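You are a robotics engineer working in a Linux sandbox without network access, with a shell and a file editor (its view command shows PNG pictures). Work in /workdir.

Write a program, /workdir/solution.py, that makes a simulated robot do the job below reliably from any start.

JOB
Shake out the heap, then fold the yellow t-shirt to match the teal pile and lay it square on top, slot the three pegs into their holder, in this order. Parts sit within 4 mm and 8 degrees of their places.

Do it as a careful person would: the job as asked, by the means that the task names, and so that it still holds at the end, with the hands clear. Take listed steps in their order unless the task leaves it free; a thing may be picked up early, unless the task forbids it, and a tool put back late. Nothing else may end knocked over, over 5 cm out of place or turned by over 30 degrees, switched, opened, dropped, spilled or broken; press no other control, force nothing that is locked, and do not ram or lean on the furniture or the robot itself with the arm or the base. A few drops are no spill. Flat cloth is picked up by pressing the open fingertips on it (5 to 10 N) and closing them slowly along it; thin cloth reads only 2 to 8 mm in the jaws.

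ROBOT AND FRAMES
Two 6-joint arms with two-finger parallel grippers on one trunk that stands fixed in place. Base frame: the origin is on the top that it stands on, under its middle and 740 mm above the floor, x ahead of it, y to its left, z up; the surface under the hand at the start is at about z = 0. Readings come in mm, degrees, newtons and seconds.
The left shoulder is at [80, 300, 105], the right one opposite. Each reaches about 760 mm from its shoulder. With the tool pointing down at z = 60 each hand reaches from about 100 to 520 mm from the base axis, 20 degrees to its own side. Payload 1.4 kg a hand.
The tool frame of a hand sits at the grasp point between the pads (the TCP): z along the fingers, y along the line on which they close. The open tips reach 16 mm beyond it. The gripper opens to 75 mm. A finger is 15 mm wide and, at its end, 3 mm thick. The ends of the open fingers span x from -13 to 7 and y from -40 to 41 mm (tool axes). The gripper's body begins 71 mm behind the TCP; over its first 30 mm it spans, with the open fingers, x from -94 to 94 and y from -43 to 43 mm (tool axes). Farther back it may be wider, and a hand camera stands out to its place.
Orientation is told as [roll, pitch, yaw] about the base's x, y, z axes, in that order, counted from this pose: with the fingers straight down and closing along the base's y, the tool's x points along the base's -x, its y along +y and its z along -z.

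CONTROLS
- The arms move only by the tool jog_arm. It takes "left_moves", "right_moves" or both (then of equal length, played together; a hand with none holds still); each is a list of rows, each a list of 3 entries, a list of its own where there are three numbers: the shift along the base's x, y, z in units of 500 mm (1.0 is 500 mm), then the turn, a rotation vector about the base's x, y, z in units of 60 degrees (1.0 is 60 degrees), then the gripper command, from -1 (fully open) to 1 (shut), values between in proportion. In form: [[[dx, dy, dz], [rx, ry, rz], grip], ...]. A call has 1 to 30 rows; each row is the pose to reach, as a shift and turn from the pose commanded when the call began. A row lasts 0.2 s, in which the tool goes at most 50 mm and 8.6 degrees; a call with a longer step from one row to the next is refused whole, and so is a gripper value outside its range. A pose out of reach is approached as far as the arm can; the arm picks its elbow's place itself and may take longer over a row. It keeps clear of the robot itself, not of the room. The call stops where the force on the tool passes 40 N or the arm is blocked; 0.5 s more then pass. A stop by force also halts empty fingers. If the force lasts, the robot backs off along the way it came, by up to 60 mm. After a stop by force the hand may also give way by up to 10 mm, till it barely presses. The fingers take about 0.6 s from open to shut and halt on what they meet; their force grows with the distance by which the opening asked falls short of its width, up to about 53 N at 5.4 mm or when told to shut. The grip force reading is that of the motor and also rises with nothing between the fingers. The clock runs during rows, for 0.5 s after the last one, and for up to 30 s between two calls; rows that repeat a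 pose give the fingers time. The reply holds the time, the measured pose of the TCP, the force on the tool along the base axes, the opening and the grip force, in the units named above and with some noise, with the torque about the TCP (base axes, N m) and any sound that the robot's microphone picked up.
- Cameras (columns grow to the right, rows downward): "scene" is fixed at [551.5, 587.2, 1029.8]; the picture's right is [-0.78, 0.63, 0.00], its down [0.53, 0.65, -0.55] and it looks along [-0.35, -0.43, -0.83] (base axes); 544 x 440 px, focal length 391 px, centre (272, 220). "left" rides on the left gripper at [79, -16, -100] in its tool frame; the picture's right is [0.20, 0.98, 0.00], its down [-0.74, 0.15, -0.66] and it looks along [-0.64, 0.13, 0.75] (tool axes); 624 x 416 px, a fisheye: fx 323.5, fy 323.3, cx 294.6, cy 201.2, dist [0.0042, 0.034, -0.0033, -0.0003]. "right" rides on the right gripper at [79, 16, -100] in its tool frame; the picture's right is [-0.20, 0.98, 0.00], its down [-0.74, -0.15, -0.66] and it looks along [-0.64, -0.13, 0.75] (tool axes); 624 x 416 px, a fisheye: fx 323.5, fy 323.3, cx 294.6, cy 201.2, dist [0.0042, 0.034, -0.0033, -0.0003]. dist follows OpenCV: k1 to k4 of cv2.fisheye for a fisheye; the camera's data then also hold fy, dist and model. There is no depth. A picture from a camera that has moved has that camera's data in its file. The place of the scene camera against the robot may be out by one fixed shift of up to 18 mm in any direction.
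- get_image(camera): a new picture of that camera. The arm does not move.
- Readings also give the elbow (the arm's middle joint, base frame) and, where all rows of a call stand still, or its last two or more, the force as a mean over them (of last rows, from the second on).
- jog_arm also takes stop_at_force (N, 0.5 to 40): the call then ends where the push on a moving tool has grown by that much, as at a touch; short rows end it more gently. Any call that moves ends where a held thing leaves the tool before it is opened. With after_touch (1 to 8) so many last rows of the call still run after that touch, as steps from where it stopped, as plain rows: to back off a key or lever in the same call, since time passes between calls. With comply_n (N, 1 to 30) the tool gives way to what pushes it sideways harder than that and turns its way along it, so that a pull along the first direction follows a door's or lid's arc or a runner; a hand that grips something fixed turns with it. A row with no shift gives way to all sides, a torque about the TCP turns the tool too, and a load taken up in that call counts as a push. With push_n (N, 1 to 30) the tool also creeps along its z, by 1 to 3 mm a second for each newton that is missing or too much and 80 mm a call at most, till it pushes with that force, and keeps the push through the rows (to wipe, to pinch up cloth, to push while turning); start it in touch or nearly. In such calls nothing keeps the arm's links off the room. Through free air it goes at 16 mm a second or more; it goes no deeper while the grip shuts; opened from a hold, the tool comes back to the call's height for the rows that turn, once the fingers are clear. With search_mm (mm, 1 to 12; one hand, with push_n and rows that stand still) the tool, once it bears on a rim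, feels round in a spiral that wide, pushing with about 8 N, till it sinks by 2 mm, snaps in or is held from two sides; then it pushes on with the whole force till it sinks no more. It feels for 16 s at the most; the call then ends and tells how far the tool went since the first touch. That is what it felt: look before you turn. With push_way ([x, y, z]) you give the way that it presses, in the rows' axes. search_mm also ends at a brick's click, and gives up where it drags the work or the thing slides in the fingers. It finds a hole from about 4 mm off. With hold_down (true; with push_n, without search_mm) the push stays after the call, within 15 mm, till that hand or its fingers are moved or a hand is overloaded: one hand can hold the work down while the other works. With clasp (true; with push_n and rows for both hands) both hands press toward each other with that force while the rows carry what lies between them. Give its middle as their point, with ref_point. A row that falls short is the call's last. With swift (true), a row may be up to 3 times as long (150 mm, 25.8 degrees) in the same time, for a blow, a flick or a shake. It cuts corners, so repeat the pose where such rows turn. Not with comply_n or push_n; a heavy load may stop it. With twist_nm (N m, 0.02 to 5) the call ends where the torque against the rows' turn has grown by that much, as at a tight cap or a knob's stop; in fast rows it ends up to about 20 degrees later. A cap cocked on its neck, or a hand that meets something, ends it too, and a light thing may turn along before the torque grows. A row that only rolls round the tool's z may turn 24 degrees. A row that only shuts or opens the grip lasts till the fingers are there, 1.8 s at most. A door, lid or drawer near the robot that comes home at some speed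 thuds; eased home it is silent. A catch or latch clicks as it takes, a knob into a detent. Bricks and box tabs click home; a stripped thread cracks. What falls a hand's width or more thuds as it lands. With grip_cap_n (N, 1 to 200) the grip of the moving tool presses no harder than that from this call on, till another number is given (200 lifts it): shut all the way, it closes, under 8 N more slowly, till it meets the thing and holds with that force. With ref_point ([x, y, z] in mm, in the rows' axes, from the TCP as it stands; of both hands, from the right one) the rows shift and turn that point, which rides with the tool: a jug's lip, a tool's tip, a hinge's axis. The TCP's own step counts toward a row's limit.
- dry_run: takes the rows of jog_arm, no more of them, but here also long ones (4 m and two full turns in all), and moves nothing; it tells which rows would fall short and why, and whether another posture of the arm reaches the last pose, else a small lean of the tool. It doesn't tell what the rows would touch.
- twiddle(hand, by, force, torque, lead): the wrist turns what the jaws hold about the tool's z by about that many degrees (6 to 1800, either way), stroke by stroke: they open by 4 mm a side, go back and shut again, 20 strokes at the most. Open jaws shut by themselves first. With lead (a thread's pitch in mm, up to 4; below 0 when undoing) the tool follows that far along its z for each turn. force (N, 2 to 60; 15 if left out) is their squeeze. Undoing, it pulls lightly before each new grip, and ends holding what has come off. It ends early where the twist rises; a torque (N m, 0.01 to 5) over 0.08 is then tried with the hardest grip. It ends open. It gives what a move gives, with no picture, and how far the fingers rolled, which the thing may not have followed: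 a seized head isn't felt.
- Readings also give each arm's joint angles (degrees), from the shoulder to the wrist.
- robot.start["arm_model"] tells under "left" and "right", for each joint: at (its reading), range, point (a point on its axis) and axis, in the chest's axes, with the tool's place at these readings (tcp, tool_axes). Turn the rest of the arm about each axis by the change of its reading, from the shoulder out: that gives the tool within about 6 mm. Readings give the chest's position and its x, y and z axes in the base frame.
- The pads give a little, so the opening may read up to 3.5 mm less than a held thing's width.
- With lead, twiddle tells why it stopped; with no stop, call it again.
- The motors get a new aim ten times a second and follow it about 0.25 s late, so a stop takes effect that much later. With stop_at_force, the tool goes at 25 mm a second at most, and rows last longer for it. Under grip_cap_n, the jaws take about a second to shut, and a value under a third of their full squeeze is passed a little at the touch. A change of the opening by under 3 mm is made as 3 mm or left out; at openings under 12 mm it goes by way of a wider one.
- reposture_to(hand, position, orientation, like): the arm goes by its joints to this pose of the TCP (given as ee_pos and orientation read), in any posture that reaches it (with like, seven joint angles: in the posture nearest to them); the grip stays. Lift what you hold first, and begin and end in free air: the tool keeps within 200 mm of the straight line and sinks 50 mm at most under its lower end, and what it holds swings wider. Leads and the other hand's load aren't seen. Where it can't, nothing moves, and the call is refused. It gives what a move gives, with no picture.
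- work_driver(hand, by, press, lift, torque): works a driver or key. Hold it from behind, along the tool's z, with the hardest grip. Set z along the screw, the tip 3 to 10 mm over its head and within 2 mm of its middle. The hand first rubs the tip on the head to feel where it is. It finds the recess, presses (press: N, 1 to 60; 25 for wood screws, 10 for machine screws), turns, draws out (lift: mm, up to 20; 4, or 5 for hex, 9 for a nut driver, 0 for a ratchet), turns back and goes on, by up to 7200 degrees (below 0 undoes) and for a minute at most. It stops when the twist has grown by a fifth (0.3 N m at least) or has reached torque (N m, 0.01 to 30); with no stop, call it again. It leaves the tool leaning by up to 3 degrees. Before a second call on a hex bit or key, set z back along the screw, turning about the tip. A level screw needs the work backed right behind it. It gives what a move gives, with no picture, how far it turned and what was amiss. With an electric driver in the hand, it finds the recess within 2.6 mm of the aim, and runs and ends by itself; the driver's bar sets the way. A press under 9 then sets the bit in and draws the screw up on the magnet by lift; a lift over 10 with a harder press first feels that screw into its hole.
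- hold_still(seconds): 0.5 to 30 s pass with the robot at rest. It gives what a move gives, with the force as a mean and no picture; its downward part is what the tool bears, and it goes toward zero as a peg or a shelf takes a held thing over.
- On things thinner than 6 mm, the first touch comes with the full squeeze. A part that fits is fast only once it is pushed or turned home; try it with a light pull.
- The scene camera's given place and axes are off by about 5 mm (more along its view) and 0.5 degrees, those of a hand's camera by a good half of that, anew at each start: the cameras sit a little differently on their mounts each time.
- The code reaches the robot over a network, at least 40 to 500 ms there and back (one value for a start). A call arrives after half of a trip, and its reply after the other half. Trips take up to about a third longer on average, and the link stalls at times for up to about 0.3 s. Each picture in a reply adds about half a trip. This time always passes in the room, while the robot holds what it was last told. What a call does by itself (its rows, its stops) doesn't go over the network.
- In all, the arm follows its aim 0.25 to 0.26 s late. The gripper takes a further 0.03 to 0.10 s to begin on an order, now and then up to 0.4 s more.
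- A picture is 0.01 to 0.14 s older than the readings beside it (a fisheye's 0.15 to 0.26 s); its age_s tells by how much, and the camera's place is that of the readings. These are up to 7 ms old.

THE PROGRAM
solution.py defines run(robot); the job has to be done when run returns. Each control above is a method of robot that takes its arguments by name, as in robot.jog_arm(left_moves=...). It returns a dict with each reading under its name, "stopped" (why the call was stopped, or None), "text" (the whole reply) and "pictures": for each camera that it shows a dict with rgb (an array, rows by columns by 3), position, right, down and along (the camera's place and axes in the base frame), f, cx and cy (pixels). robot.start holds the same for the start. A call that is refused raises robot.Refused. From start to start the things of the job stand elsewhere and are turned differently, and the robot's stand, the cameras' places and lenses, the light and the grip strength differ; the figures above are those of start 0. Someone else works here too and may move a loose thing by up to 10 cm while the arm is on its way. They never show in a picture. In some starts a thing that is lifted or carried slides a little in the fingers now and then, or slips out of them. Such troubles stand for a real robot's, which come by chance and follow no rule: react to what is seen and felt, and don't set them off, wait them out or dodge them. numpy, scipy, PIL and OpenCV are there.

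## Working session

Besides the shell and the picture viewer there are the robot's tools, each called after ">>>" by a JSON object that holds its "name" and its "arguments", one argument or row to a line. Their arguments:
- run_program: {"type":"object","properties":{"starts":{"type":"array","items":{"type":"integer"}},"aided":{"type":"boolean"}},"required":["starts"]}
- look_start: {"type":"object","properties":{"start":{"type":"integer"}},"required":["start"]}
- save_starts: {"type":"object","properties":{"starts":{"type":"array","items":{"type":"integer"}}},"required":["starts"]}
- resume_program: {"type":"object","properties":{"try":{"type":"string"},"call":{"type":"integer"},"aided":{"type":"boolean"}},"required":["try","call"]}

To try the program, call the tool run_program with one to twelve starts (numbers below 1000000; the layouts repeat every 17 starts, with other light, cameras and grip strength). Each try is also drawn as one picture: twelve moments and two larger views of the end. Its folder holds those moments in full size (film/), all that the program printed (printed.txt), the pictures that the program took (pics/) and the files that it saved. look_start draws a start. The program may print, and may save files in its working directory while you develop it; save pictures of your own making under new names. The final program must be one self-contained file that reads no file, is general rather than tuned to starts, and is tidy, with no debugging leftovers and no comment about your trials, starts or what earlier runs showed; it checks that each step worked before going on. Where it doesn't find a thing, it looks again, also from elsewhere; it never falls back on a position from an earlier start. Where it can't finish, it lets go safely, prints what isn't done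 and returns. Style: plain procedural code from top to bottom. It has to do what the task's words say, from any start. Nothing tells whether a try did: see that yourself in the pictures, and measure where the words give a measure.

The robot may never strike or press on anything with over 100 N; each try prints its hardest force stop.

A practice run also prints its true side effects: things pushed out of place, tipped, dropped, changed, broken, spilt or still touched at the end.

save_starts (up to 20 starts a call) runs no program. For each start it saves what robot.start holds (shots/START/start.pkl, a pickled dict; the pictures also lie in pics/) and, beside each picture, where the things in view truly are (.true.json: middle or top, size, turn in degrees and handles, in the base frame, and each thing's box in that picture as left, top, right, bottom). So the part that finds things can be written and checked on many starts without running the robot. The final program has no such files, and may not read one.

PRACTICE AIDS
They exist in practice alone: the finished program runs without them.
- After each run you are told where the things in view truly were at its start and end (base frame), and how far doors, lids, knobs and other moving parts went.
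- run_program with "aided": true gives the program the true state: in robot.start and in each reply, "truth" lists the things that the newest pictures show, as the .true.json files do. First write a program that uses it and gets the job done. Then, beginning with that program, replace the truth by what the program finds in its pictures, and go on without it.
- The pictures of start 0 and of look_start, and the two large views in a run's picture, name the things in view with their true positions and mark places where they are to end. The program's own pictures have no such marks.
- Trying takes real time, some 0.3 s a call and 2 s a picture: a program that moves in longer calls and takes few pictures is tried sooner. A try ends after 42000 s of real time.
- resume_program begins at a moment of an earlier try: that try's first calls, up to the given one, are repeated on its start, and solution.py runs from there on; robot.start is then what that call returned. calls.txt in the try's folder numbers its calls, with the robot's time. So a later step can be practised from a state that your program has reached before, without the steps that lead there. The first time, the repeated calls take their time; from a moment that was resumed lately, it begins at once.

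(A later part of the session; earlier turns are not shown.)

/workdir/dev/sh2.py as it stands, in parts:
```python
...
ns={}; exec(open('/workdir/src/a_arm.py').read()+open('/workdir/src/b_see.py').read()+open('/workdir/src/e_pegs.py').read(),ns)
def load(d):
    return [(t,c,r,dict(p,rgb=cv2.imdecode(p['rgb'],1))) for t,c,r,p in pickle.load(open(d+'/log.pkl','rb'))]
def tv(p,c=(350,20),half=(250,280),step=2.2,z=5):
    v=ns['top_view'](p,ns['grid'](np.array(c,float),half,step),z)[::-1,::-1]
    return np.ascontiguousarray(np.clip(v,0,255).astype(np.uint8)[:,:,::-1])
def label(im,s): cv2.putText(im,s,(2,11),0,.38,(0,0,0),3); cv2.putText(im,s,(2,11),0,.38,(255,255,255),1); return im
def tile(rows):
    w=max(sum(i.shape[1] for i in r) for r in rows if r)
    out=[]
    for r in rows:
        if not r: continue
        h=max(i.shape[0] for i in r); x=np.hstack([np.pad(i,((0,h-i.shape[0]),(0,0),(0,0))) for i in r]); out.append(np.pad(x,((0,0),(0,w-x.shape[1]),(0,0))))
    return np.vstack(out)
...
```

```bash
cd /workdir; cat dev/stk.py; cat dev/flare.py; python dev/stk.py /tmp/a.png runs/026_start* ; python dev/flare.py runs/026_start*; python -c "
import cv2; print(cv2.imread('/tmp/a.png').shape)"
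```

```text
# stk.py out runs... : packet on table (hand), final (scene), final (hand), with the true pile outline
import sys; sys.path.insert(0,'/workdir/dev')
from sh2 import *
rows=[]
for d in sys.argv[2:]:
    L=load(d); row=[]
    T=[e for e in L if e[1]=='scene' and e[2].get('truth')]
    P=[k for e in L for k in (e[2].get('truth') or []) if 'teal' in k['name'] and k['centre'][2]>30]
    pile=P[-1]
    for pat,z in (('fold_in_half.sharpened',20),('see_stack_scene',66),('see_stack.sharpened',66)):
        E=[e for e in L if re.search(pat,e[0]+'_'+e[1])]
        if not E: row.append(np.zeros((245,245,3),np.uint8)); continue
        t,c,r,p=E[-1]; y=[k for k in r['truth'] if 'yellow' in k['name']][0]
        ctr=np.array(y['centre'][:2] if z<30 else pile['centre'][:2],float); st=1.35
        im=tv(p,ctr,(165,165),st,z)
        px=lambda P:np.int32(np.round((165-(np.array(P)[...,:2]-ctr))/st))[...,::-1].copy()
        if z>30:
            u=ns['heading'](pile['yaw']-90); v=ns['left_of'](u)
            cv2.polylines(im,[px([ctr+u*a*114.5+v*b*94.5 for a,b in((1,1),(1,-1),(-1,-1),(-1,1))])],True,(255,0,0),1)
        if c!='scene': cv2.polylines(im,[px(y['corners'])],True,(0,0,255),1)
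        row.append(label(im,'%s #%d top %s'%(d.split('start')[-1],r['n'],y['top_z'])))
    rows.append(row)
rows=[sum(rows[i:i+2],[]) for i in range(0,len(rows),2)]
cv2.imwrite(sys.argv[1],tile(rows),[1,90])
import sys; sys.path.insert(0,'/workdir/dev')
from sh2 import *
def quad(y,u,c):
    v=ns['left_of'](u); P=(np.array(y['corners'])[:,:2]-c)@np.c_[u,v]
    far=P[np.argsort(P[:,0])[2:]]; near=P[np.argsort(P[:,0])[:2]]
    far=far[np.argsort(-far[:,1])]; near=near[np.argsort(-near[:,1])]
    return far,near
for d in sys.argv[1:]:
    L=[(t,c,r) for t,c,r,p in pickle.load(open(d+'/log.pkl','rb'))]
    pile=[k for e in L for k in (e[2].get('truth') or []) if 'teal' in k['name'] and k['centre'][2]>30][-1]
    out=d[5:].ljust(12)
    for pat in ('fold_in_half.sharpened','see_stack.sharpened'):
        E=[e for e in L if re.search(pat,e[0])]
        if not E: continue
        y=[k for k in E[-1][2]['truth'] if 'yellow' in k['name']][0]
        if 'half' in pat:
            far,near=quad(y,np.array([1.,0]),np.zeros(2)); out+=' table W %3.0f/%3.0f L %3.0f/%3.0f top %d |'%(np.linalg.norm(far[0]-far[1]),np.linalg.norm(near[0]-near[1]),np.linalg.norm(far[0]-near[0]),np.linalg.norm(far[1]-near[1]),y['top_z'])
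        else:
            far,near=quad(y,ns['heading'](pile['yaw']-90),np.array(pile['centre'][:2])); out+=' pile W %3.0f/%3.0f farL%s farR%s nearL%s nearR%s top %d'%(np.linalg.norm(far[0]-far[1]),np.linalg.norm(near[0]-near[1]),*[str(x.round().astype(int)).replace(' ',',').replace(',,',',').replace('[,','[') for x in (*far,*near)],y['top_z'])
    print(out)
026_start0   table W 158/134 L 192/211 top 42 | pile W 136/190 farL[110,48] farR[104,-88] nearL[-85,75] nearR[-93,-115] top 91
026_start1   table W 152/136 L 225/208 top 43 | pile W 145/223 farL[120,79] farR[117,-67] nearL[-92,100] nearR[-74,-122] top 94
026_start12  table W 164/148 L 201/200 top 45 | pile W 156/190 farL[113,61] farR[97,-94] nearL[-70,89] nearR[-89,-100] top 98
026_start14  table W 142/154 L 203/202 top 50 | pile W 139/190 farL[108,62] farR[108,-77] nearL[-68,87] nearR[-87,-103] top 94
026_start2  
026_start3   table W 127/126 L 194/218 top 42 | pile W 126/177 farL[120,68] farR[115,-58] nearL[-81,81] nearR[-72,-96] top 90
026_start4   table W 140/131 L 211/192 top 45 | pile W 136/164 farL[103,65] farR[109,-71] nearL[-115,,54] nearR[-85,-107] top 98
026_start5   table W 166/150 L 199/206 top 42 | pile W 160/206 farL[109,76] farR[112,-84] nearL[-90,84] nearR[-75,-121] top 91
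026_start6   table W 154/126 L 221/177 top 49 | pile W 144/193 farL[120,69] farR[111,-74] nearL[-78,99] nearR[-66,-93] top 93
026_start7  
026_start8   table W 154/154 L 202/191 top 48 | pile W 151/184 farL[121,80] farR[100,-70] nearL[-70,117] nearR[-83,-67] top 96
026_start9  
(1470, 1470, 3)
```

View /tmp/a.png

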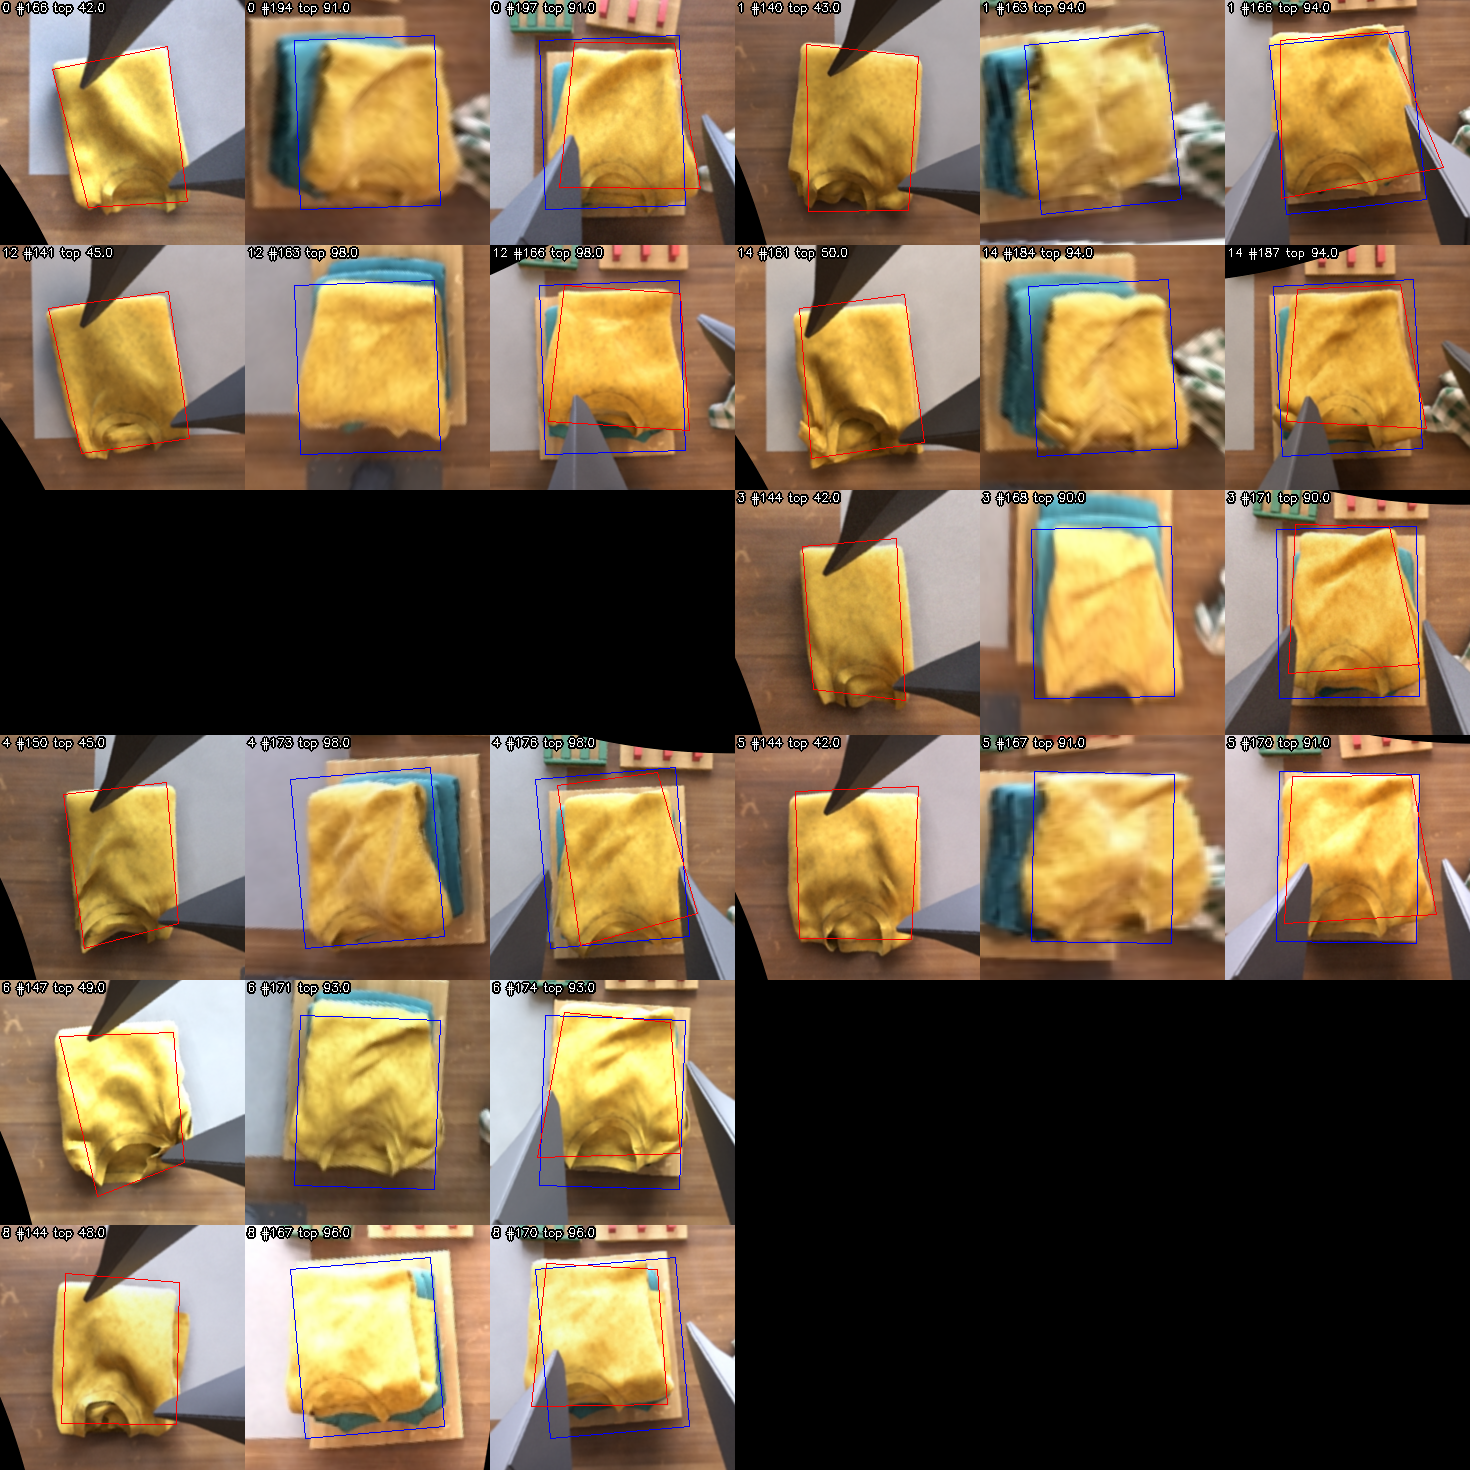

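```bash
cd /workdir; cat dev/hang.py; python dev/hang.py /tmp/a.png runs/026_start{0,1,12,14,3,4,5,6,8}; python -c "
import cv2; print(cv2.imread('/tmp/a.png').shape)"; ls runs/028_start4 | tail -32
```

```text
import sys; sys.path.insert(0,'/workdir/dev')
from sh2 import *
rows=[]
for d in sys.argv[2:]:
    L=load(d); row=[]
    pile=[k for e in L for k in (e[2].get('truth') or []) if 'teal' in k['name'] and k['centre'][2]>30][-1]
    for t,c,r,p in L:
        if c=='scene' and re.search('stack',t) and 'see_pile' not in t:
            u,v=ns['project'](p,np.array(pile['centre'])+[-30,0,80]); u,v=int(u),int(v)
            im=np.pad(p['rgb'],((100,100),(100,100),(0,0)))[v+100-60:v+100+60,u+100-62:u+100+62,::-1]
            row.append(label(cv2.resize(im,None,fx=2,fy=2,interpolation=cv2.INTER_CUBIC),'%s #%d %s'%(d.split('start')[-1],r['n'],t[:12])))
    rows.append(row[:3])
rows=[sum(rows[i:i+2],[]) for i in range(0,len(rows),2)]
cv2.imwrite(sys.argv[1],tile(rows))
(1200, 1488, 3)
v090_fold_sides.see_shirt_scene.jpg
v093_fold_sides.fold_side.take_right.jpg
v098_fold_sides.fold_side.take_left.jpg
v104_fold_sides.see_shirt_scene.jpg
v107_fold_sides.sharpened.look_down_right.jpg
v110_fold_sides.fold_side.take_left.jpg
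v115_fold_sides.fold_side.take_right.jpg
v121_fold_sides.see_shirt_scene.jpg
v124_fold_sides.sharpened.look_down_right.jpg
v126_fold_in_half.take.pinch_left.jpg
v127_fold_in_half.take.pinch_right.jpg
v133_fold_in_half.see_shirt_scene.jpg
v136_fold_in_half.sharpened.look_down_right.jpg
v139_fold_in_half.sharpened.look_down_right.jpg
v141_stack.see_pile_scene.jpg
v144_stack.see_pile.sharpened_right.jpg
v147_stack.see_pile.sharpened_right.jpg
v149_stack.take.pinch_left.jpg
v152_stack.take.pinch_left.jpg
v154_stack.take.pinch_right.jpg
v157_stack.take.pinch_right.jpg
v158_stack.take.let_go_right.jpg
v161_stack.take.pinch_right.jpg
v164_stack.take.pinch_right.jpg
v166_stack_scene.jpg
v167_stack_right.jpg
v169_stack_scene.jpg
v170_stack.let_go_left.jpg
v172_stack.let_go_right.jpg
v176_see_stack_scene.jpg
v179_see_stack.sharpened.look_down_right.jpg
v182_see_stack.sharpened.look_down_right.jpg
```

View /tmp/a.png

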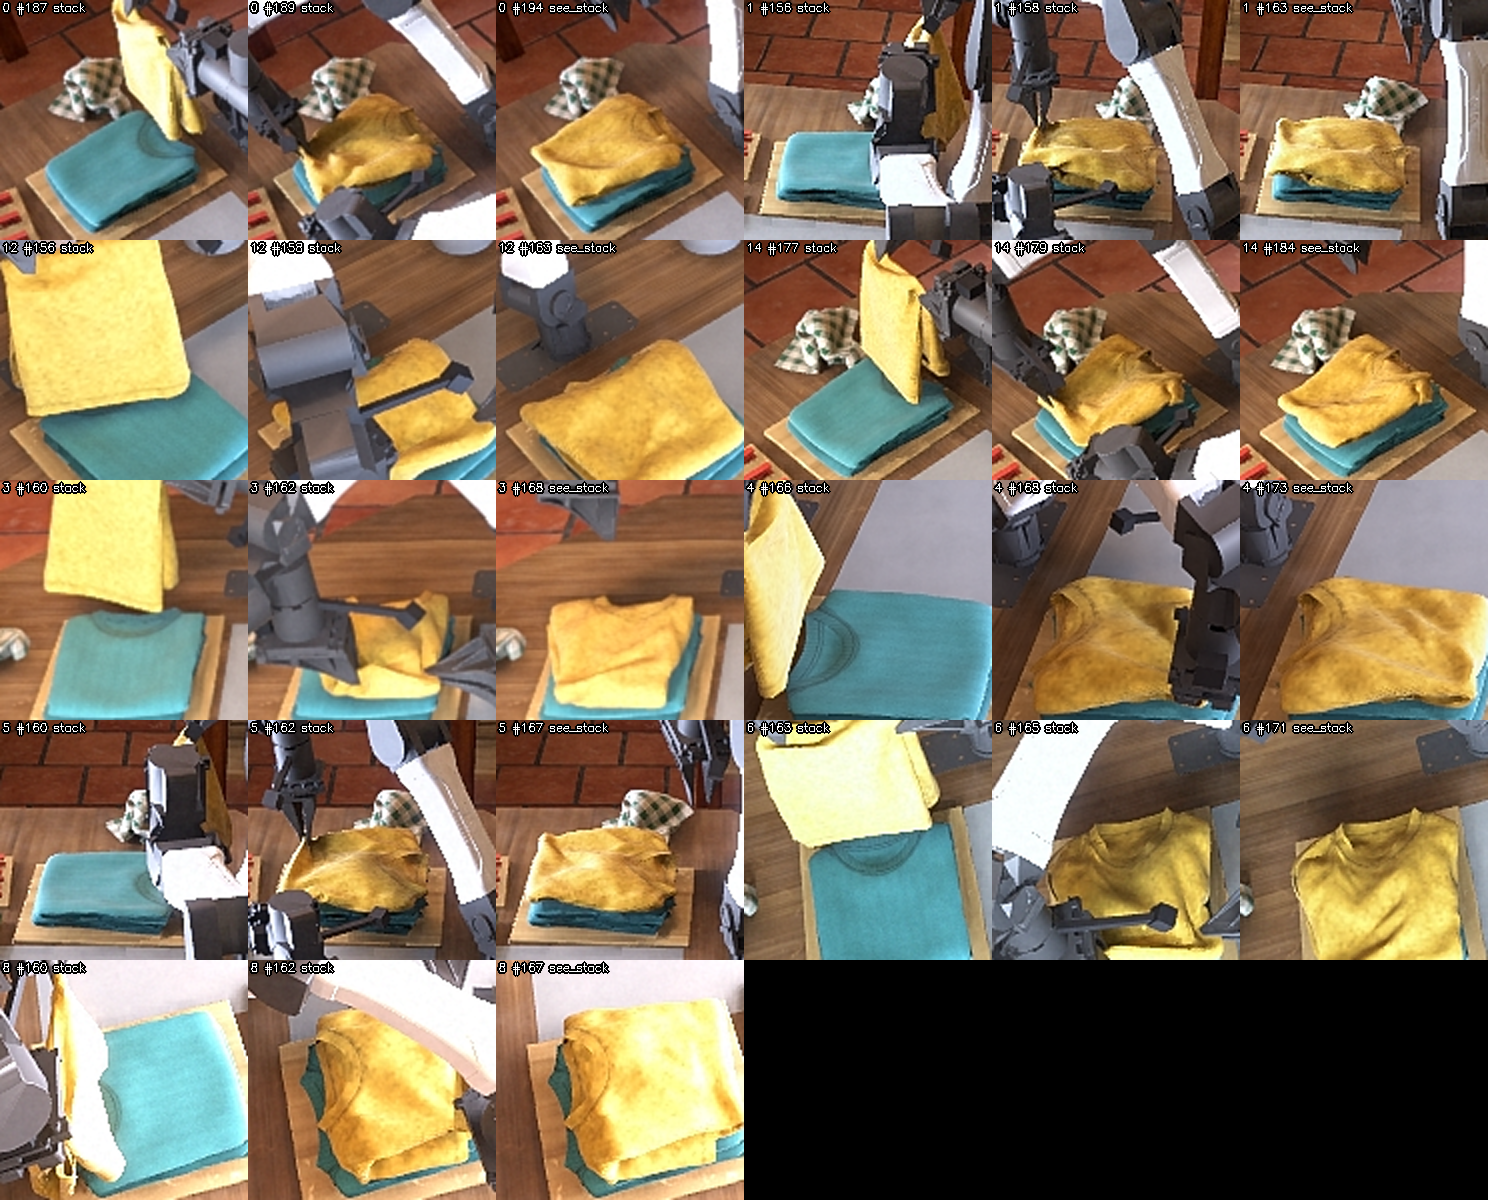

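```bash
cd /workdir; cat dev/sh2.py; cat > dev/pk.py <<'E'
# pk.py out runs... : strip after both side folds, packet on the table
import sys; sys.path.insert(0,'/workdir/dev')
from sh2 import *
rows=[]
for d in sys.argv[2:]:
    L=load(d); row=[]
    S=[e for e in L if re.search('fold_sides.sharpened',e[0])]
    E=[e for e in L if re.search('fold_in_half.sharpened',e[0])]
    if not E: continue
    for e,z,half,st in ((S[-1],10,(235,130),1.6),(E[-2],20,(147,130),1.0),):
        t,c,r,p=e; y=[k for k in r['truth'] if 'yellow' in k['name']][0]
        im=tv(p,np.array(y['centre'][:2],float),half,st,z)
        im=cv2.resize(im,(im.shape[1],295))
        row.append(label(im,'%s #%d'%(d.split('start')[-1],r['n'])))
    rows.append(np.hstack(row))
rows=[rows[i:i+4] for i in range(0,len(rows),4)]
cv2.imwrite(sys.argv[1],tile(rows),[1,90])
E
python dev/pk.py /tmp/a.png runs/028_start*; python -c "
import cv2; print(cv2.imread('/tmp/a.png').shape)"
```

```text
# sh2.py out pattern-of-tags runs...   top views (scene + survey) per run, one row per run
import sys,pickle,cv2,numpy as np,re,os
ns={}; exec(open('/workdir/src/a_arm.py').read()+open('/workdir/src/b_see.py').read()+open('/workdir/src/e_pegs.py').read(),ns)
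def load(d):
    return [(t,c,r,dict(p,rgb=cv2.imdecode(p['rgb'],1))) for t,c,r,p in pickle.load(open(d+'/log.pkl','rb'))]
def tv(p,c=(350,20),half=(250,280),step=2.2,z=5):
    v=ns['top_view'](p,ns['grid'](np.array(c,float),half,step),z)[::-1,::-1]
    return np.ascontiguousarray(np.clip(v,0,255).astype(np.uint8)[:,:,::-1])
def label(im,s): cv2.putText(im,s,(2,11),0,.38,(0,0,0),3); cv2.putText(im,s,(2,11),0,.38,(255,255,255),1); return im
def tile(rows):
    w=max(sum(i.shape[1] for i in r) for r in rows if r)
    out=[]
    for r in rows:
        if not r: continue
        h=max(i.shape[0] for i in r); x=np.hstack([np.pad(i,((0,h-i.shape[0]),(0,0),(0,0))) for i in r]); out.append(np.pad(x,((0,0),(0,w-x.shape[1]),(0,0))))
    return np.vstack(out)
if __name__=='__main__':
    out,pat=sys.argv[1:3]; step=float(os.environ.get('STEP',2.2)); a,b=map(int,os.environ.get('SL','0,99').split(',')); per=int(os.environ.get('PER',1))
    c=eval(os.environ.get('C','350,20')); half=eval(os.environ.get('H','250,280')); z=float(os.environ.get('Z',5))
    rows=[]
    for d in sys.argv[3:]:
        rows.append([label(tv(p,c,half,step,z),'%s #%d %s'%(d.split('start')[-1],r['n'],t[:14])) for t,cm,r,p in [e for e in load(d) if re.search(pat,e[0]+'_'+e[1])][a:b]])
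    rows=[sum(rows[i:i+per],[]) for i in range(0,len(rows),per)]
    cv2.imwrite(out,tile(rows),[1,88])
(885, 1696, 3)
```

View /tmp/a.png

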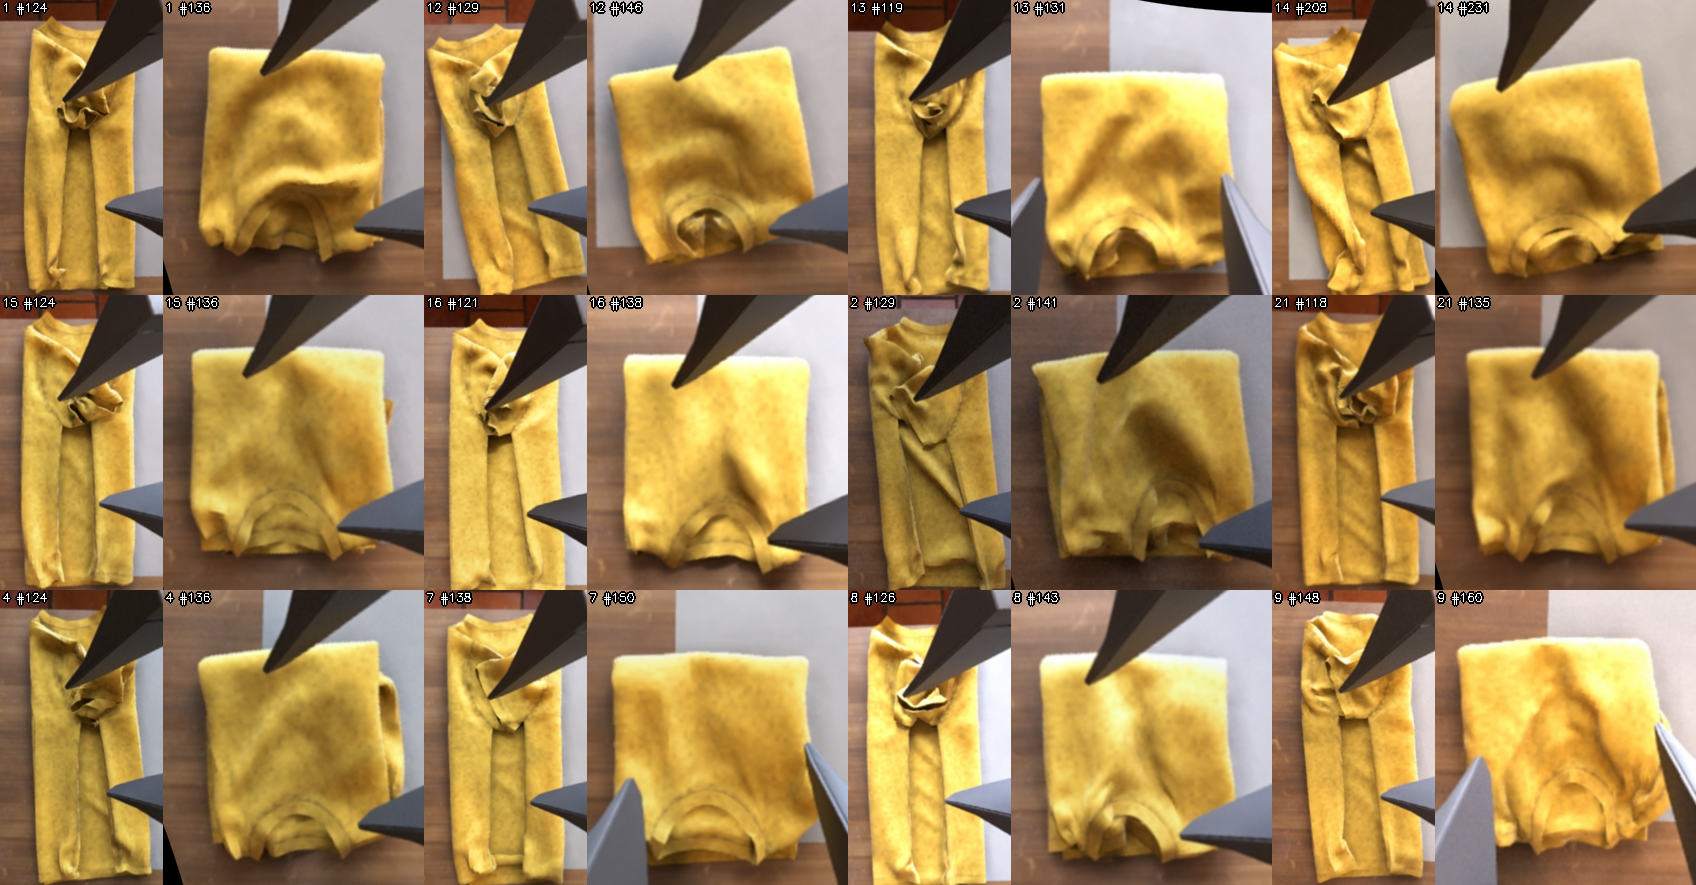

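```bash
cd /workdir; cat > dev/slv.py <<'E'
import sys; sys.path.insert(0,'/workdir/dev')
from sh2 import *
rows=[]
for d in sys.argv[2:]:
    L=load(d); row=[]
    C=[e for e in L if re.search('calibrate.look_down',e[0]) and e[1]=='right']
    S=[e for e in L if re.search('fold_sides.sharpened',e[0])]
    T=[e for e in L if re.search('fold_side.take',e[0])]
    sc=[e for e in L if re.search('fold_sides.see_shirt',e[0])][0]
    y=[k for k in sc[2]['truth'] if 'yellow' in k['name']][0]
    c=np.array(y['centre'][:2],float)+[110,0]
    row.append(label(tv(C[4][3],c,(120,270),1.1,5),d))
    for e in S: row.append(label(tv(e[3],c,(120,130),1.1,12),'#%d'%e[2]['n']))
    for e in (T[1],T[-1]): row.append(label(cv2.resize(e[3]['rgb'][:,:,::-1],(328,219)),'#%d'%e[2]['n']))
    rows.append(row)
cv2.imwrite(sys.argv[1],tile(rows),[1,90])
E
python dev/slv.py /tmp/a.png runs/028_start{1,4,15,21,16,7,9}; grep -h "cuff\|  fold " runs/028_start{4,15}/log.txt
```

```text
  cuff 315.0 224.0
  fold left start [450. 169.  -1.] goal [456.  -6.  17.]
  fold right start [181. 111.   7.] goal [185.  27.  15.]
  cuff 280.0 200.0
  fold right start [ 432. -200.    0.] goal [425. -13.  17.]
  fold left start [ 186. -149.    8.] goal [184. -79.  15.]
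  fold left start [546.  48.  -1.] goal [174.  29.  24.]
  fold right start [555. -74.   3.] goal [174. -93.  24.]
  cuff 315.0 234.0
  fold left start [464. 211.  -6.] goal [461. -25.  17.]
  fold right start [195. 137.  10.] goal [194.  52.  15.]
  cuff 300.0 187.0
  fold right start [ 457. -173.    0.] goal [459. -14.  17.]
  fold left start [ 189. -138.    3.] goal [190. -39.  15.]
  fold left start [557.  61.  -2.] goal [188.  60.  24.]
  fold right start [559. -63.   3.] goal [183. -63.  24.]
```

View /tmp/a.png

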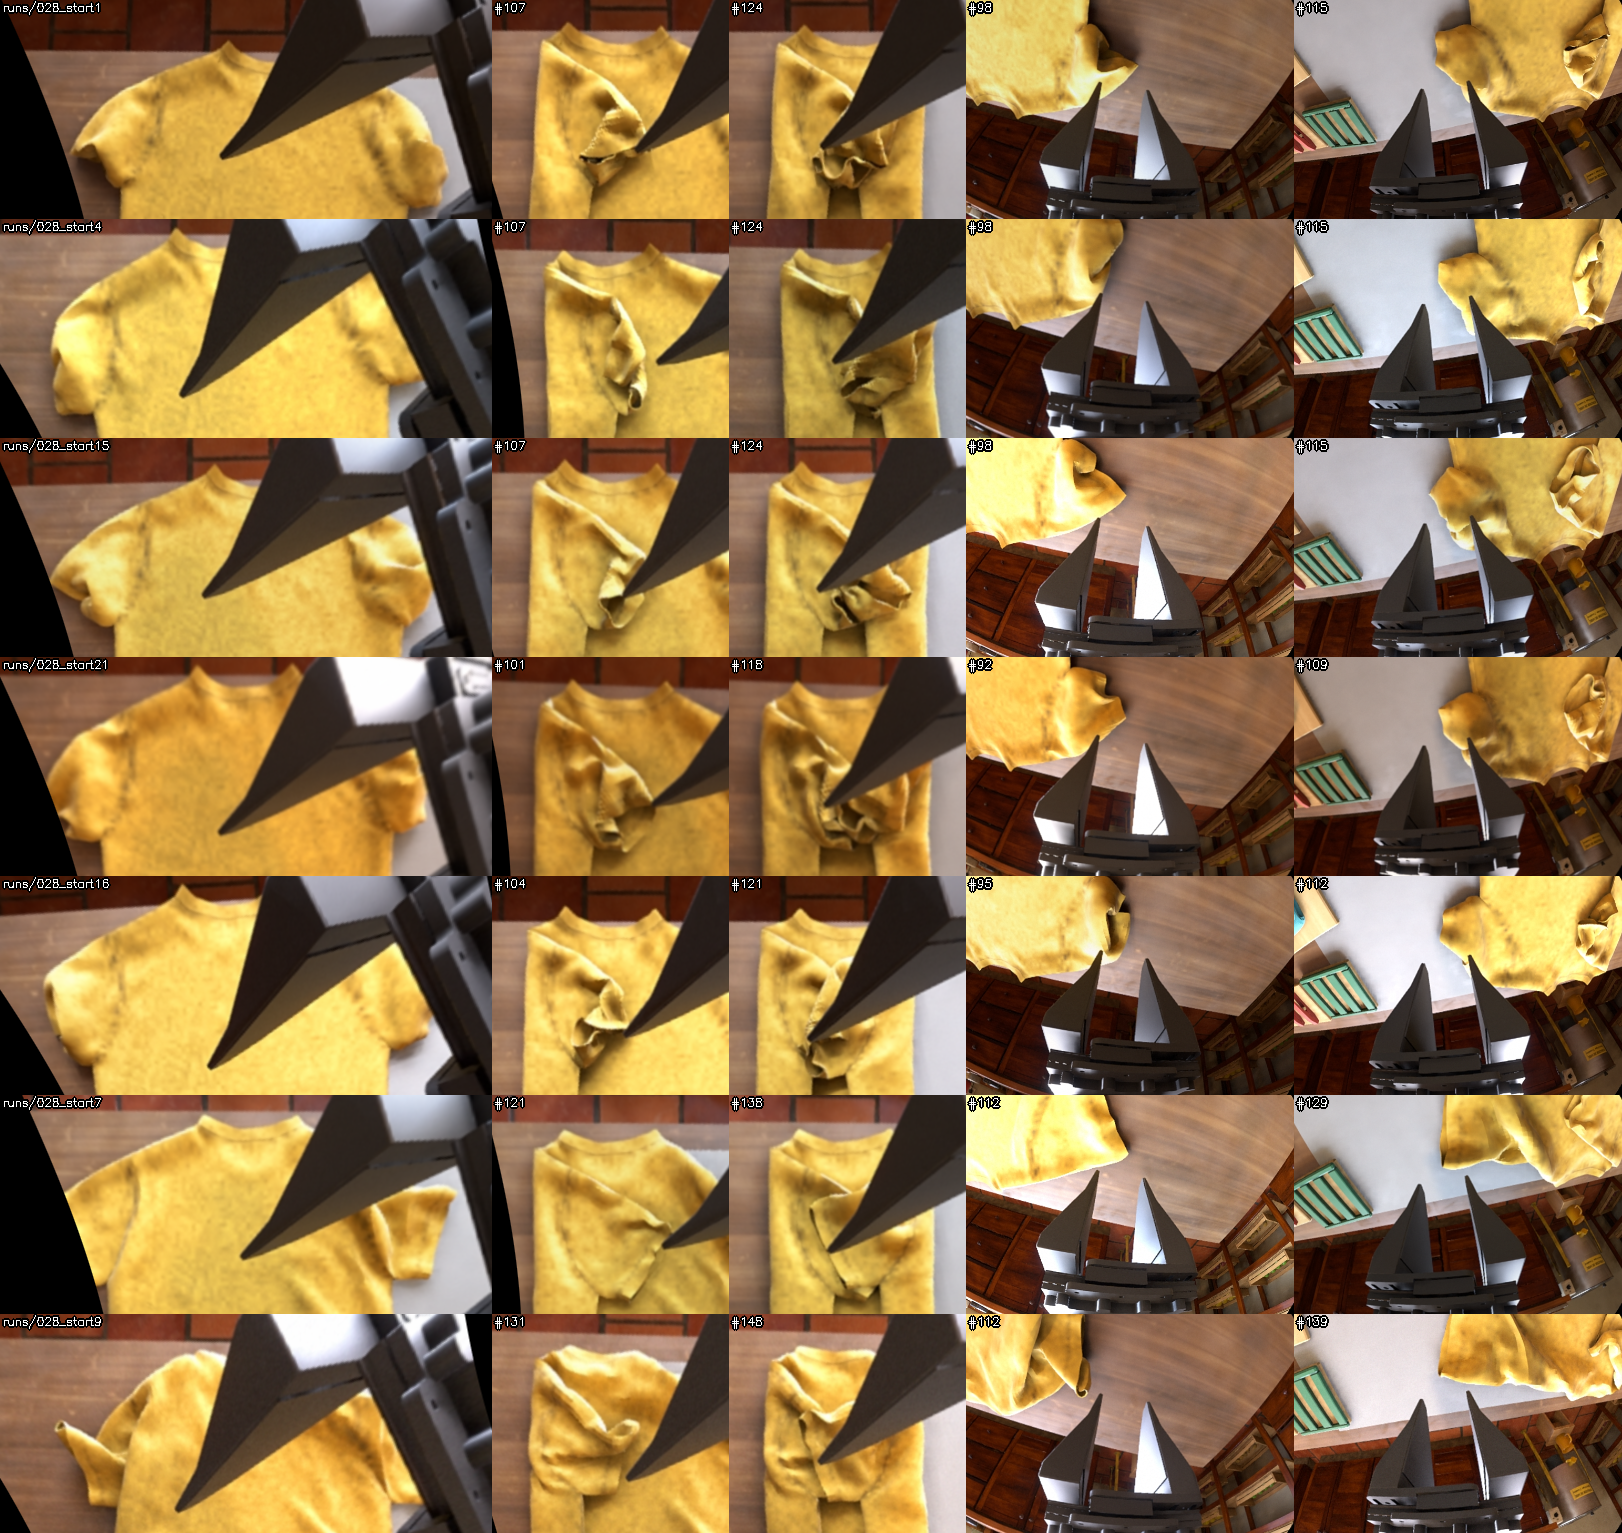

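```bash
cd /workdir; grep -n -i "flip" -r old src --include=*.py | cut -c1-220 | head -30; ls runs | sed 's/_.*//' | uniq -c | tr '\n' ' '; for r in 015 016 017 018 019 020 021 022 023 025; do for d in $(ls -d runs/${r}_* 2>/dev/null| head -1); do echo $d; head -1 $d/log.txt | cut -c1-500; done; done
```

```text
old/src_022/fake.py:33:        if k=='half': return T(rect((318 if V['flip'] else 105,0),0,210,176)),0,5
old/src_022/d_shirt.py:242:    out = -along if V['flip'] else along
old/src_022/d_shirt.py:314:    body = along if V['flip'] else -along
old/src_022/d_shirt.py:341:        roll = roll if V['flip'] else -min(roll, 180 - roll)
old/src_022/d_shirt.py:353:    inward = inward - 2 * along * (inward @ along) * V['flip']
old/src_022/job17.py:27:N = dict(flip=0, cback=22, pleft=('side', 22, 30, 0, 180), pright=('side', 22, 30, 10, 180), proll=(1, 0), pyaw=0)
old/src_022/job17.py:28:T = dict(flip=1, pleft=('side', 22, 30, 0, 180), pright=('end', 20, 34, 25, 135), proll=(0, 1), pyaw=-115)
old/src_022/job17.py:29:U = dict(N, flip=1, cback=18, proll=(0, 0))
old/src_023/job17.py:27:N = dict(flip=0, cback=22, pleft=('side', 22, 30, 0, 180), pright=('side', 22, 30, 10, 180), proll=(1, 0), pyaw=0)
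old/src_023/job17.py:28:T = dict(flip=1, pleft=('side', 22, 30, 0, 180), pright=('end', 20, 34, 25, 135), proll=(0, 1), pyaw=-115)
old/src_023/job17.py:29:U = dict(N, flip=1, cback=18, proll=(0, 0))
old/src_021/fake.py:33:        if k=='half': return T(rect((318 if V['flip'] else 105,0),0,210,176)),0,5
old/src_021/d_shirt.py:242:    out = -along if V['flip'] else along
old/src_021/d_shirt.py:314:    body = along if V['flip'] else -along
old/src_021/d_shirt.py:341:        roll = roll if V['flip'] else -min(roll, 180 - roll)
old/src_021/d_shirt.py:353:    inward = inward - 2 * along * (inward @ along) * V['flip']
old/src_021/job17.py:27:N = dict(flip=0, cback=22, pleft=('side', 22, 30, 0, 180), pright=('side', 22, 30, 10, 180), proll=(1, 0), pyaw=0)
old/src_021/job17.py:28:T = dict(flip=1, pleft=('side', 22, 30, 0, 180), pright=('end', 20, 34, 25, 135), proll=(0, 1), pyaw=-115)
old/src_021/job17.py:29:U = dict(N, flip=1, cback=18, proll=(0, 0))
old/src_025/job17.py:27:N = dict(flip=0, cback=22, pleft=('side', 22, 30, 0, 180), pright=('side', 22, 30, 10, 180), proll=(1, 0), pyaw=0)
old/src_025/job17.py:28:T = dict(flip=1, pleft=('side', 22, 30, 0, 180), pright=('end', 20, 34, 25, 135), proll=(0, 1), pyaw=-115)
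old/src_025/job17.py:29:U = dict(N, flip=1, cback=18, proll=(0, 0))
old/src_026/job17.py:27:N = dict(flip=0, cback=22, pleft=('side', 22, 30, 0, 180), pright=('side', 22, 30, 10, 180), proll=(1, 0), pyaw=0)
old/src_026/job17.py:28:T = dict(flip=1, pleft=('side', 22, 30, 0, 180), pright=('end', 20, 34, 25, 135), proll=(0, 1), pyaw=-115)
old/src_026/job17.py:29:U = dict(N, flip=1, cback=18, proll=(0, 0))
src/job17.py:27:N = dict(flip=0, cback=22, pleft=('side', 22, 30, 0, 180), pright=('side', 22, 30, 10, 180), proll=(1, 0), pyaw=0)
src/job17.py:28:T = dict(flip=1, pleft=('side', 22, 30, 0, 180), pright=('end', 20, 34, 25, 135), proll=(0, 1), pyaw=-115)
src/job17.py:29:U = dict(N, flip=1, cback=18, proll=(0, 0))
      1 002       5 003      12 004       8 005      12 006       1 007       1 008       2 009       2 010      12 012       6 013      12 014      12 015      12 016       1 017       1 018      12 019       8 020      12 021      12 022      12 023      12 024      10 025      12 026       1 027      12 028       1 029       1 030 runs/015_start0
{'pegs': 1, 'pics': 1, 'boff': 14, 'blean': 18, 'bopen': 64, 'bpush': 5, 'bstep': 18, 'tpush': 2, 'delta': 7, 'carry': 20, 'looks': 4, 'hover': 11, 'search': 4, 'ipush': 6}
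runs/016_start0
{'trace': 0, 'pics': 0, 'A': 1, 'push': 7, 'taut': 3, 'top': 430, 'drop': 370, 'hemx': 165, 'order': ('left', 'right'), 'spull': 40, 'slift': 30, 'sdepth': 22, 'sfar': 450, 'sback': 6, 'hdepth': 25, 'in_top': 4, 'in_hem': 8, 'rise': 0.75, 'trail': 25, 'brush': 22, 'cslant': 30, 'cback': 18, 'cdepth': 28, 'cslope': 15, 'crise': 0.7, 'cend': 16, 'loss': 17, 'clen': 222, 'clean': 15, 'csweep': 160, 'pdepth': 45, 'pslope': 15, 'pout': 0, 'plean': 0, 'pclear': 30, 'pdrag': 15, 'ppath': ((0.93, 0.98),
runs/017_start1
runs/018_start4
runs/019_start0
{'pegs': 1, 'tpush': 2, 'aside': 3.5, 'bias': 5, 'within': 1, 'wiggle': [(0, 0), (0, 0), (0, 2.5), (0, 2.5), (0, -2.5), (0, -2.5), (0, 0), (-3.5, 0), (-7, 0), (-7, 0), (-7, 0)], 'ipush': 3, 'prounds': 6}
runs/020_start0
{'pegs': 1, 'tpush': 7, 'aside': 6, 'start': (5, 5), 'roll': 12, 'over': 4, 'back': 4, 'sstep': 2, 'ipush': 6, 'prounds': 4}
runs/021_start0
{'trace': 0, 'pics': 0, 'pegs': 1, 'tries': 6, 'hemx': 160, 'order': ('left', 'right'), 'sdepth': 22, 'sback': 20, 'hdepth': 23, 'sslant': 15, 'in_top': 9, 'in_hem': 12, 'rise': 0.9, 'trail': 25, 'brush': 22, 'serr': 70, 'wless': 4, 'lless': 2, 'cslant': 10, 'ccam': -1, 'cback': 18, 'cdepth': 26, 'cslope': 12, 'cleast': 2, 'crise': 0.7, 'cend': 22, 'loss': 0, 'clean': 10, 'csweep': 0, 'pslope': 20, 'pleast': 3, 'pout': 0, 'ptaut': (-4, 6), 'pclear': 15, 'pdrag': 5, 'psag': 18, 'plean': 10, 'pcar
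runs/022_start0
{'trace': 0, 'pics': 0, 'pegs': 1, 'tpush': 7, 'aside': 6, 'bias': 3, 'rub': 16, 'ipush': 4, 'prounds': 7}
runs/023_start1
{'trace': 0, 'pics': 0, 'pegs': 0, 'tries': 7, 'hemx': 152, 'order': ('left', 'right'), 'views': ((30, 110, 190, -70), (30, -110, 210, 70), (380, 110, 190, 70), (380, -110, 190, -70), (200, 0, 330, 0), (60, 0, 230, 0)), 'spreads': 1, 'rdepth': 20, 'rpull': 35, 'rlean': 30, 'rlift': 45, 'rbrush': 26, 'width': 178, 'taper': 16, 'sdepth': 22, 'sback': 30, 'hdepth': 22, 'sslant': 0, 'wait': 35, 'in_top': 7, 'in_hem': 7, 'send': (14, 19), 'hend': 15, 'rise': 0.75, 'lift': 10, 'round': 1, 'fstep': 34,
runs/025_start1
{'pegs': 1, 'tpush': 7, 'aside': 6, 'roll': 24, 'pitch': 5, 'cx': -36, 'cy': 4, 'ex': -46, 'ey': 18, 'ey2': 15, 'back': 4, 'sstep': 3, 'ipush': 4, 'sunk': 2.8, 'prounds': 6}head: cannot open 'runs/017_start1/log.txt' for reading: No such file or directory
head: cannot open 'runs/018_start4/log.txt' for reading: No such file or directory
```

```bash
cd /workdir; sed -n 20,60p old/src_022/job17.py | cut -c1-260; sed -n 232,262p old/src_022/d_shirt.py; for d in runs/021_*; do echo $d $(head -1 $d/log.txt | grep -o "'flip': [01]") $(grep -c . $d/log.txt) $(grep STOPPED $d/log.txt); done; python - <<'E'
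import sys; sys.path.insert(0,'/workdir/dev')
import pickle,glob
for d in sorted(glob.glob('/workdir/runs/021_*'))[:3]:
    print(d,[ (t,c) for t,c,r,p in pickle.load(open(d+'/log.pkl','rb')) if 'half' in t or 'stack' in t])
E
```

```text
    except Setback as e: log('STOPPED', e); print('STOPPED', e); look('scene')
    finally: dump()
DEF = dict(trace=0, pics=0, pegs=1, tries=6, hemx=160, order=('left', 'right'), sdepth=22, sback=20, hdepth=23, sslant=15, in_top=9, in_hem=12, rise=.75, trail=25, brush=22,
    serr=70, wless=4, lless=2, cslant=10, ccam=-1, cback=18, cdepth=26, cslope=12, cleast=2, crise=.7, cend=22, loss=0, clean=10, csweep=0,
    pslope=20, pleast=3, pout=0, ptaut=(-4, 6), pclear=15, pdrag=5, psag=18, plean=10, pcarry=30, plift=30,
    ppath=((.82, .9, 100), (.52, .63, 120), (.22, .32, 150), (.05, .14, 172)), pend=16, pstep=26, pbrush=34, pgap=18,
    tpush=7, aside=6, bias=3, rub=14, ipush=4, prounds=4)
N = dict(flip=0, cback=22, pleft=('side', 22, 30, 0, 180), pright=('side', 22, 30, 10, 180), proll=(1, 0), pyaw=0)
T = dict(flip=1, pleft=('side', 22, 30, 0, 180), pright=('end', 20, 34, 25, 135), proll=(0, 1), pyaw=-115)
U = dict(N, flip=1, cback=18, proll=(0, 0))
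VAR = {i: dict(DEF, **v) for i, v in {
 1: dict(N), 4: dict(T, rub=18), 8: dict(U, rub=0), 13: dict(N, plift=90, rub=18, ipush=6), 15: dict(U, csweep=180, cslant=40), 16: dict(N, cslant=0, cback=30, sdepth=30, rub=10),
 12: dict(N, rise=.6), 2: dict(N, rub=18), 3: dict(T), 5: dict(U, order=('right', 'left'), rub=0), 0: dict(T, rise=.9), 6: dict(N, trail=45, rub=18, ipush=3)}.items()}
        widths = width / 2 - 0.6 * np.clip(error, -20, 20)
    edges(points, hem, along, V['order'][0])  #dbg
    return points


def fold_in_half(points, along, length):
    """Lay the hem over the shoulders, so that the shirt becomes this long."""
    s, t = points @ along, points @ left_of(along)
    middles = [np.mean(np.percentile(t[abs(s - s.min() - level) < 30], [1, 99])) for level in (60, 330)]
    along = unit(along + left_of(along) * (middles[1] - middles[0]) / 270)
    out = -along if V['flip'] else along
    end = points[points @ out > (points @ out).max() - 90]
    take({h: edge_spot(points, corner_of(end, SIDE[h] * left_of(along), out), SIDE[h] * left_of(along), out,
                       V['cback'], V['cdepth'], V['cslant'], V['ccam'] * AHEAD) for h in HANDS}, thick=12, slope=V['cslope'], least=V['cleast'])
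    line = tip_of(points, along) - along * (length - V['loss'])
    fold({h: line for h in HANDS}, out, V['crise'], V['cend'], V['clean'], V['cdepth'], V['csweep'])
    points = see_shirt(30)
    box = box_of(points, along)
    log('  packet', box[0].round(), angle(box[1]).round(1), box[2].round(), box[3].round(), 'fill', (4 * len(points) / box[2] / box[3]).round(2))  #dbg
    return points, box


# ---------------------------------------------------------------- the pile

PILE_TOP = 50
PILE_HEIGHTS = (12, PILE_TOP)
ROUNDING = 13  # by how much the pile's round edges make its footprint smaller than it is
LONGEST, SHORTEST = 782, 166  # how far from their axes the arms reach with the shirt hanging from them


def see_pile():
runs/021_start0 'flip': 1 749
runs/021_start1 'flip': 0 538 STOPPED the holder or a peg is not in sight
runs/021_start12 'flip': 0 530 STOPPED the fingers do not get hold of the cloth
runs/021_start13 'flip': 0 541 STOPPED the peg holder is not in sight
runs/021_start15 'flip': 1 712 STOPPED not all pegs are in the holder
runs/021_start16 'flip': 0 735 STOPPED not all pegs are in the holder
runs/021_start2 'flip': 0 574 STOPPED the peg holder is not in sight
runs/021_start3 'flip': 1 694 STOPPED the cloth slipped from the fingers STOPPED not all pegs are in the holder
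runs/021_start4 'flip': 1 626 STOPPED the shirt does not come to lie flat STOPPED not all pegs are in the holder
runs/021_start5 'flip': 1 651 STOPPED the fingers do not get hold of the cloth STOPPED not all pegs are in the holder
runs/021_start6 'flip': 0 607
runs/021_start8 'flip': 1 508 STOPPED the fingers do not get hold of the cloth STOPPED the holder or a peg is not in sight
/workdir/runs/021_start0 [('fold_in_half.take.pinch', 'left'), ('fold_in_half.take.pinch', 'right'), ('fold_in_half.see_shirt', 'scene'), ('stack.see_pile', 'scene'), ('stack.shifts_at_pile', 'left'), ('stack.shifts_at_pile', 'right'), ('stack.take.pinch', 'left'), ('stack.take.pinch', 'right'), ('stack', 'scene'), ('stack', 'left'), ('stack', 'right'), ('stack', 'scene'), ('stack', 'left'), ('stack', 'right')]
/workdir/runs/021_start1 [('fold_in_half.take.pinch', 'left'), ('fold_in_half.take.pinch', 'right'), ('fold_in_half.see_shirt', 'scene'), ('stack.see_pile', 'scene'), ('stack.shifts_at_pile', 'left'), ('stack.shifts_at_pile', 'right'), ('stack.take.pinch', 'left'), ('stack.take.pinch', 'right'), ('stack', 'scene'), ('stack', 'left'), ('stack', 'right'), ('stack', 'scene'), ('stack', 'left'), ('stack', 'right')]
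/workdir/runs/021_start12 []
```

```bash
cd /workdir; cat > /tmp/v.py <<'E'
import sys; sys.path.insert(0,'/workdir/dev')
from sh2 import *
rows=[]
for n in (0,15,3,5,8):
    d='/workdir/runs/021_start%d'%n
    L=load(d); row=[]
    for t,c,r,p in L:
        if ('half' in t or t.startswith('stack')) and 'shifts' not in t and 'see_pile' not in t:
            y=[k for k in r['truth'] if 'yellow' in k['name']]
            if c=='scene' and y:
                u,v=ns['project'](p,np.array(y[0]['centre'],float)); u,v=int(u),int(v)
                im=np.pad(p['rgb'],((100,100),(100,100),(0,0)))[v+100-55:v+100+55,u+100-60:u+100+60,::-1]
                row.append(label(cv2.resize(im,None,fx=2,fy=2,interpolation=cv2.INTER_CUBIC),'%s #%d %s'%(n,r['n'],t[:22])))
            elif 'stack' in t and c=='right':
                row.append(label(cv2.resize(p['rgb'][:,:,::-1],(330,220)),'%s #%d %s'%(n,r['n'],t[:22])))
    rows.append(row[:6])
cv2.imwrite('/tmp/a.png',tile(rows))
E
python /tmp/v.py; for n in 0 15 3 5 8; do echo $n; grep -E "MISS|STOPPED|packet|STACK" runs/021_start$n/log.txt | cut -c1-150; done
```

```text
0
  packet [511.  82.] 16.1 196.0 242.0 fill 0.69
15
MISS ['right']
  packet [475.  25.] 4.6 220.0 201.0 fill 0.87
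STOPPED not all pegs are in the holder
3
STOPPED the cloth slipped from the fingers
STOPPED not all pegs are in the holder
5
MISS ['right', 'left']
MISS ['right']
MISS ['right']
MISS ['right']
STOPPED the fingers do not get hold of the cloth
STOPPED not all pegs are in the holder
8
MISS ['left']
MISS ['left']
MISS ['left']
MISS ['left']
STOPPED the fingers do not get hold of the cloth
STOPPED the holder or a peg is not in sight
```

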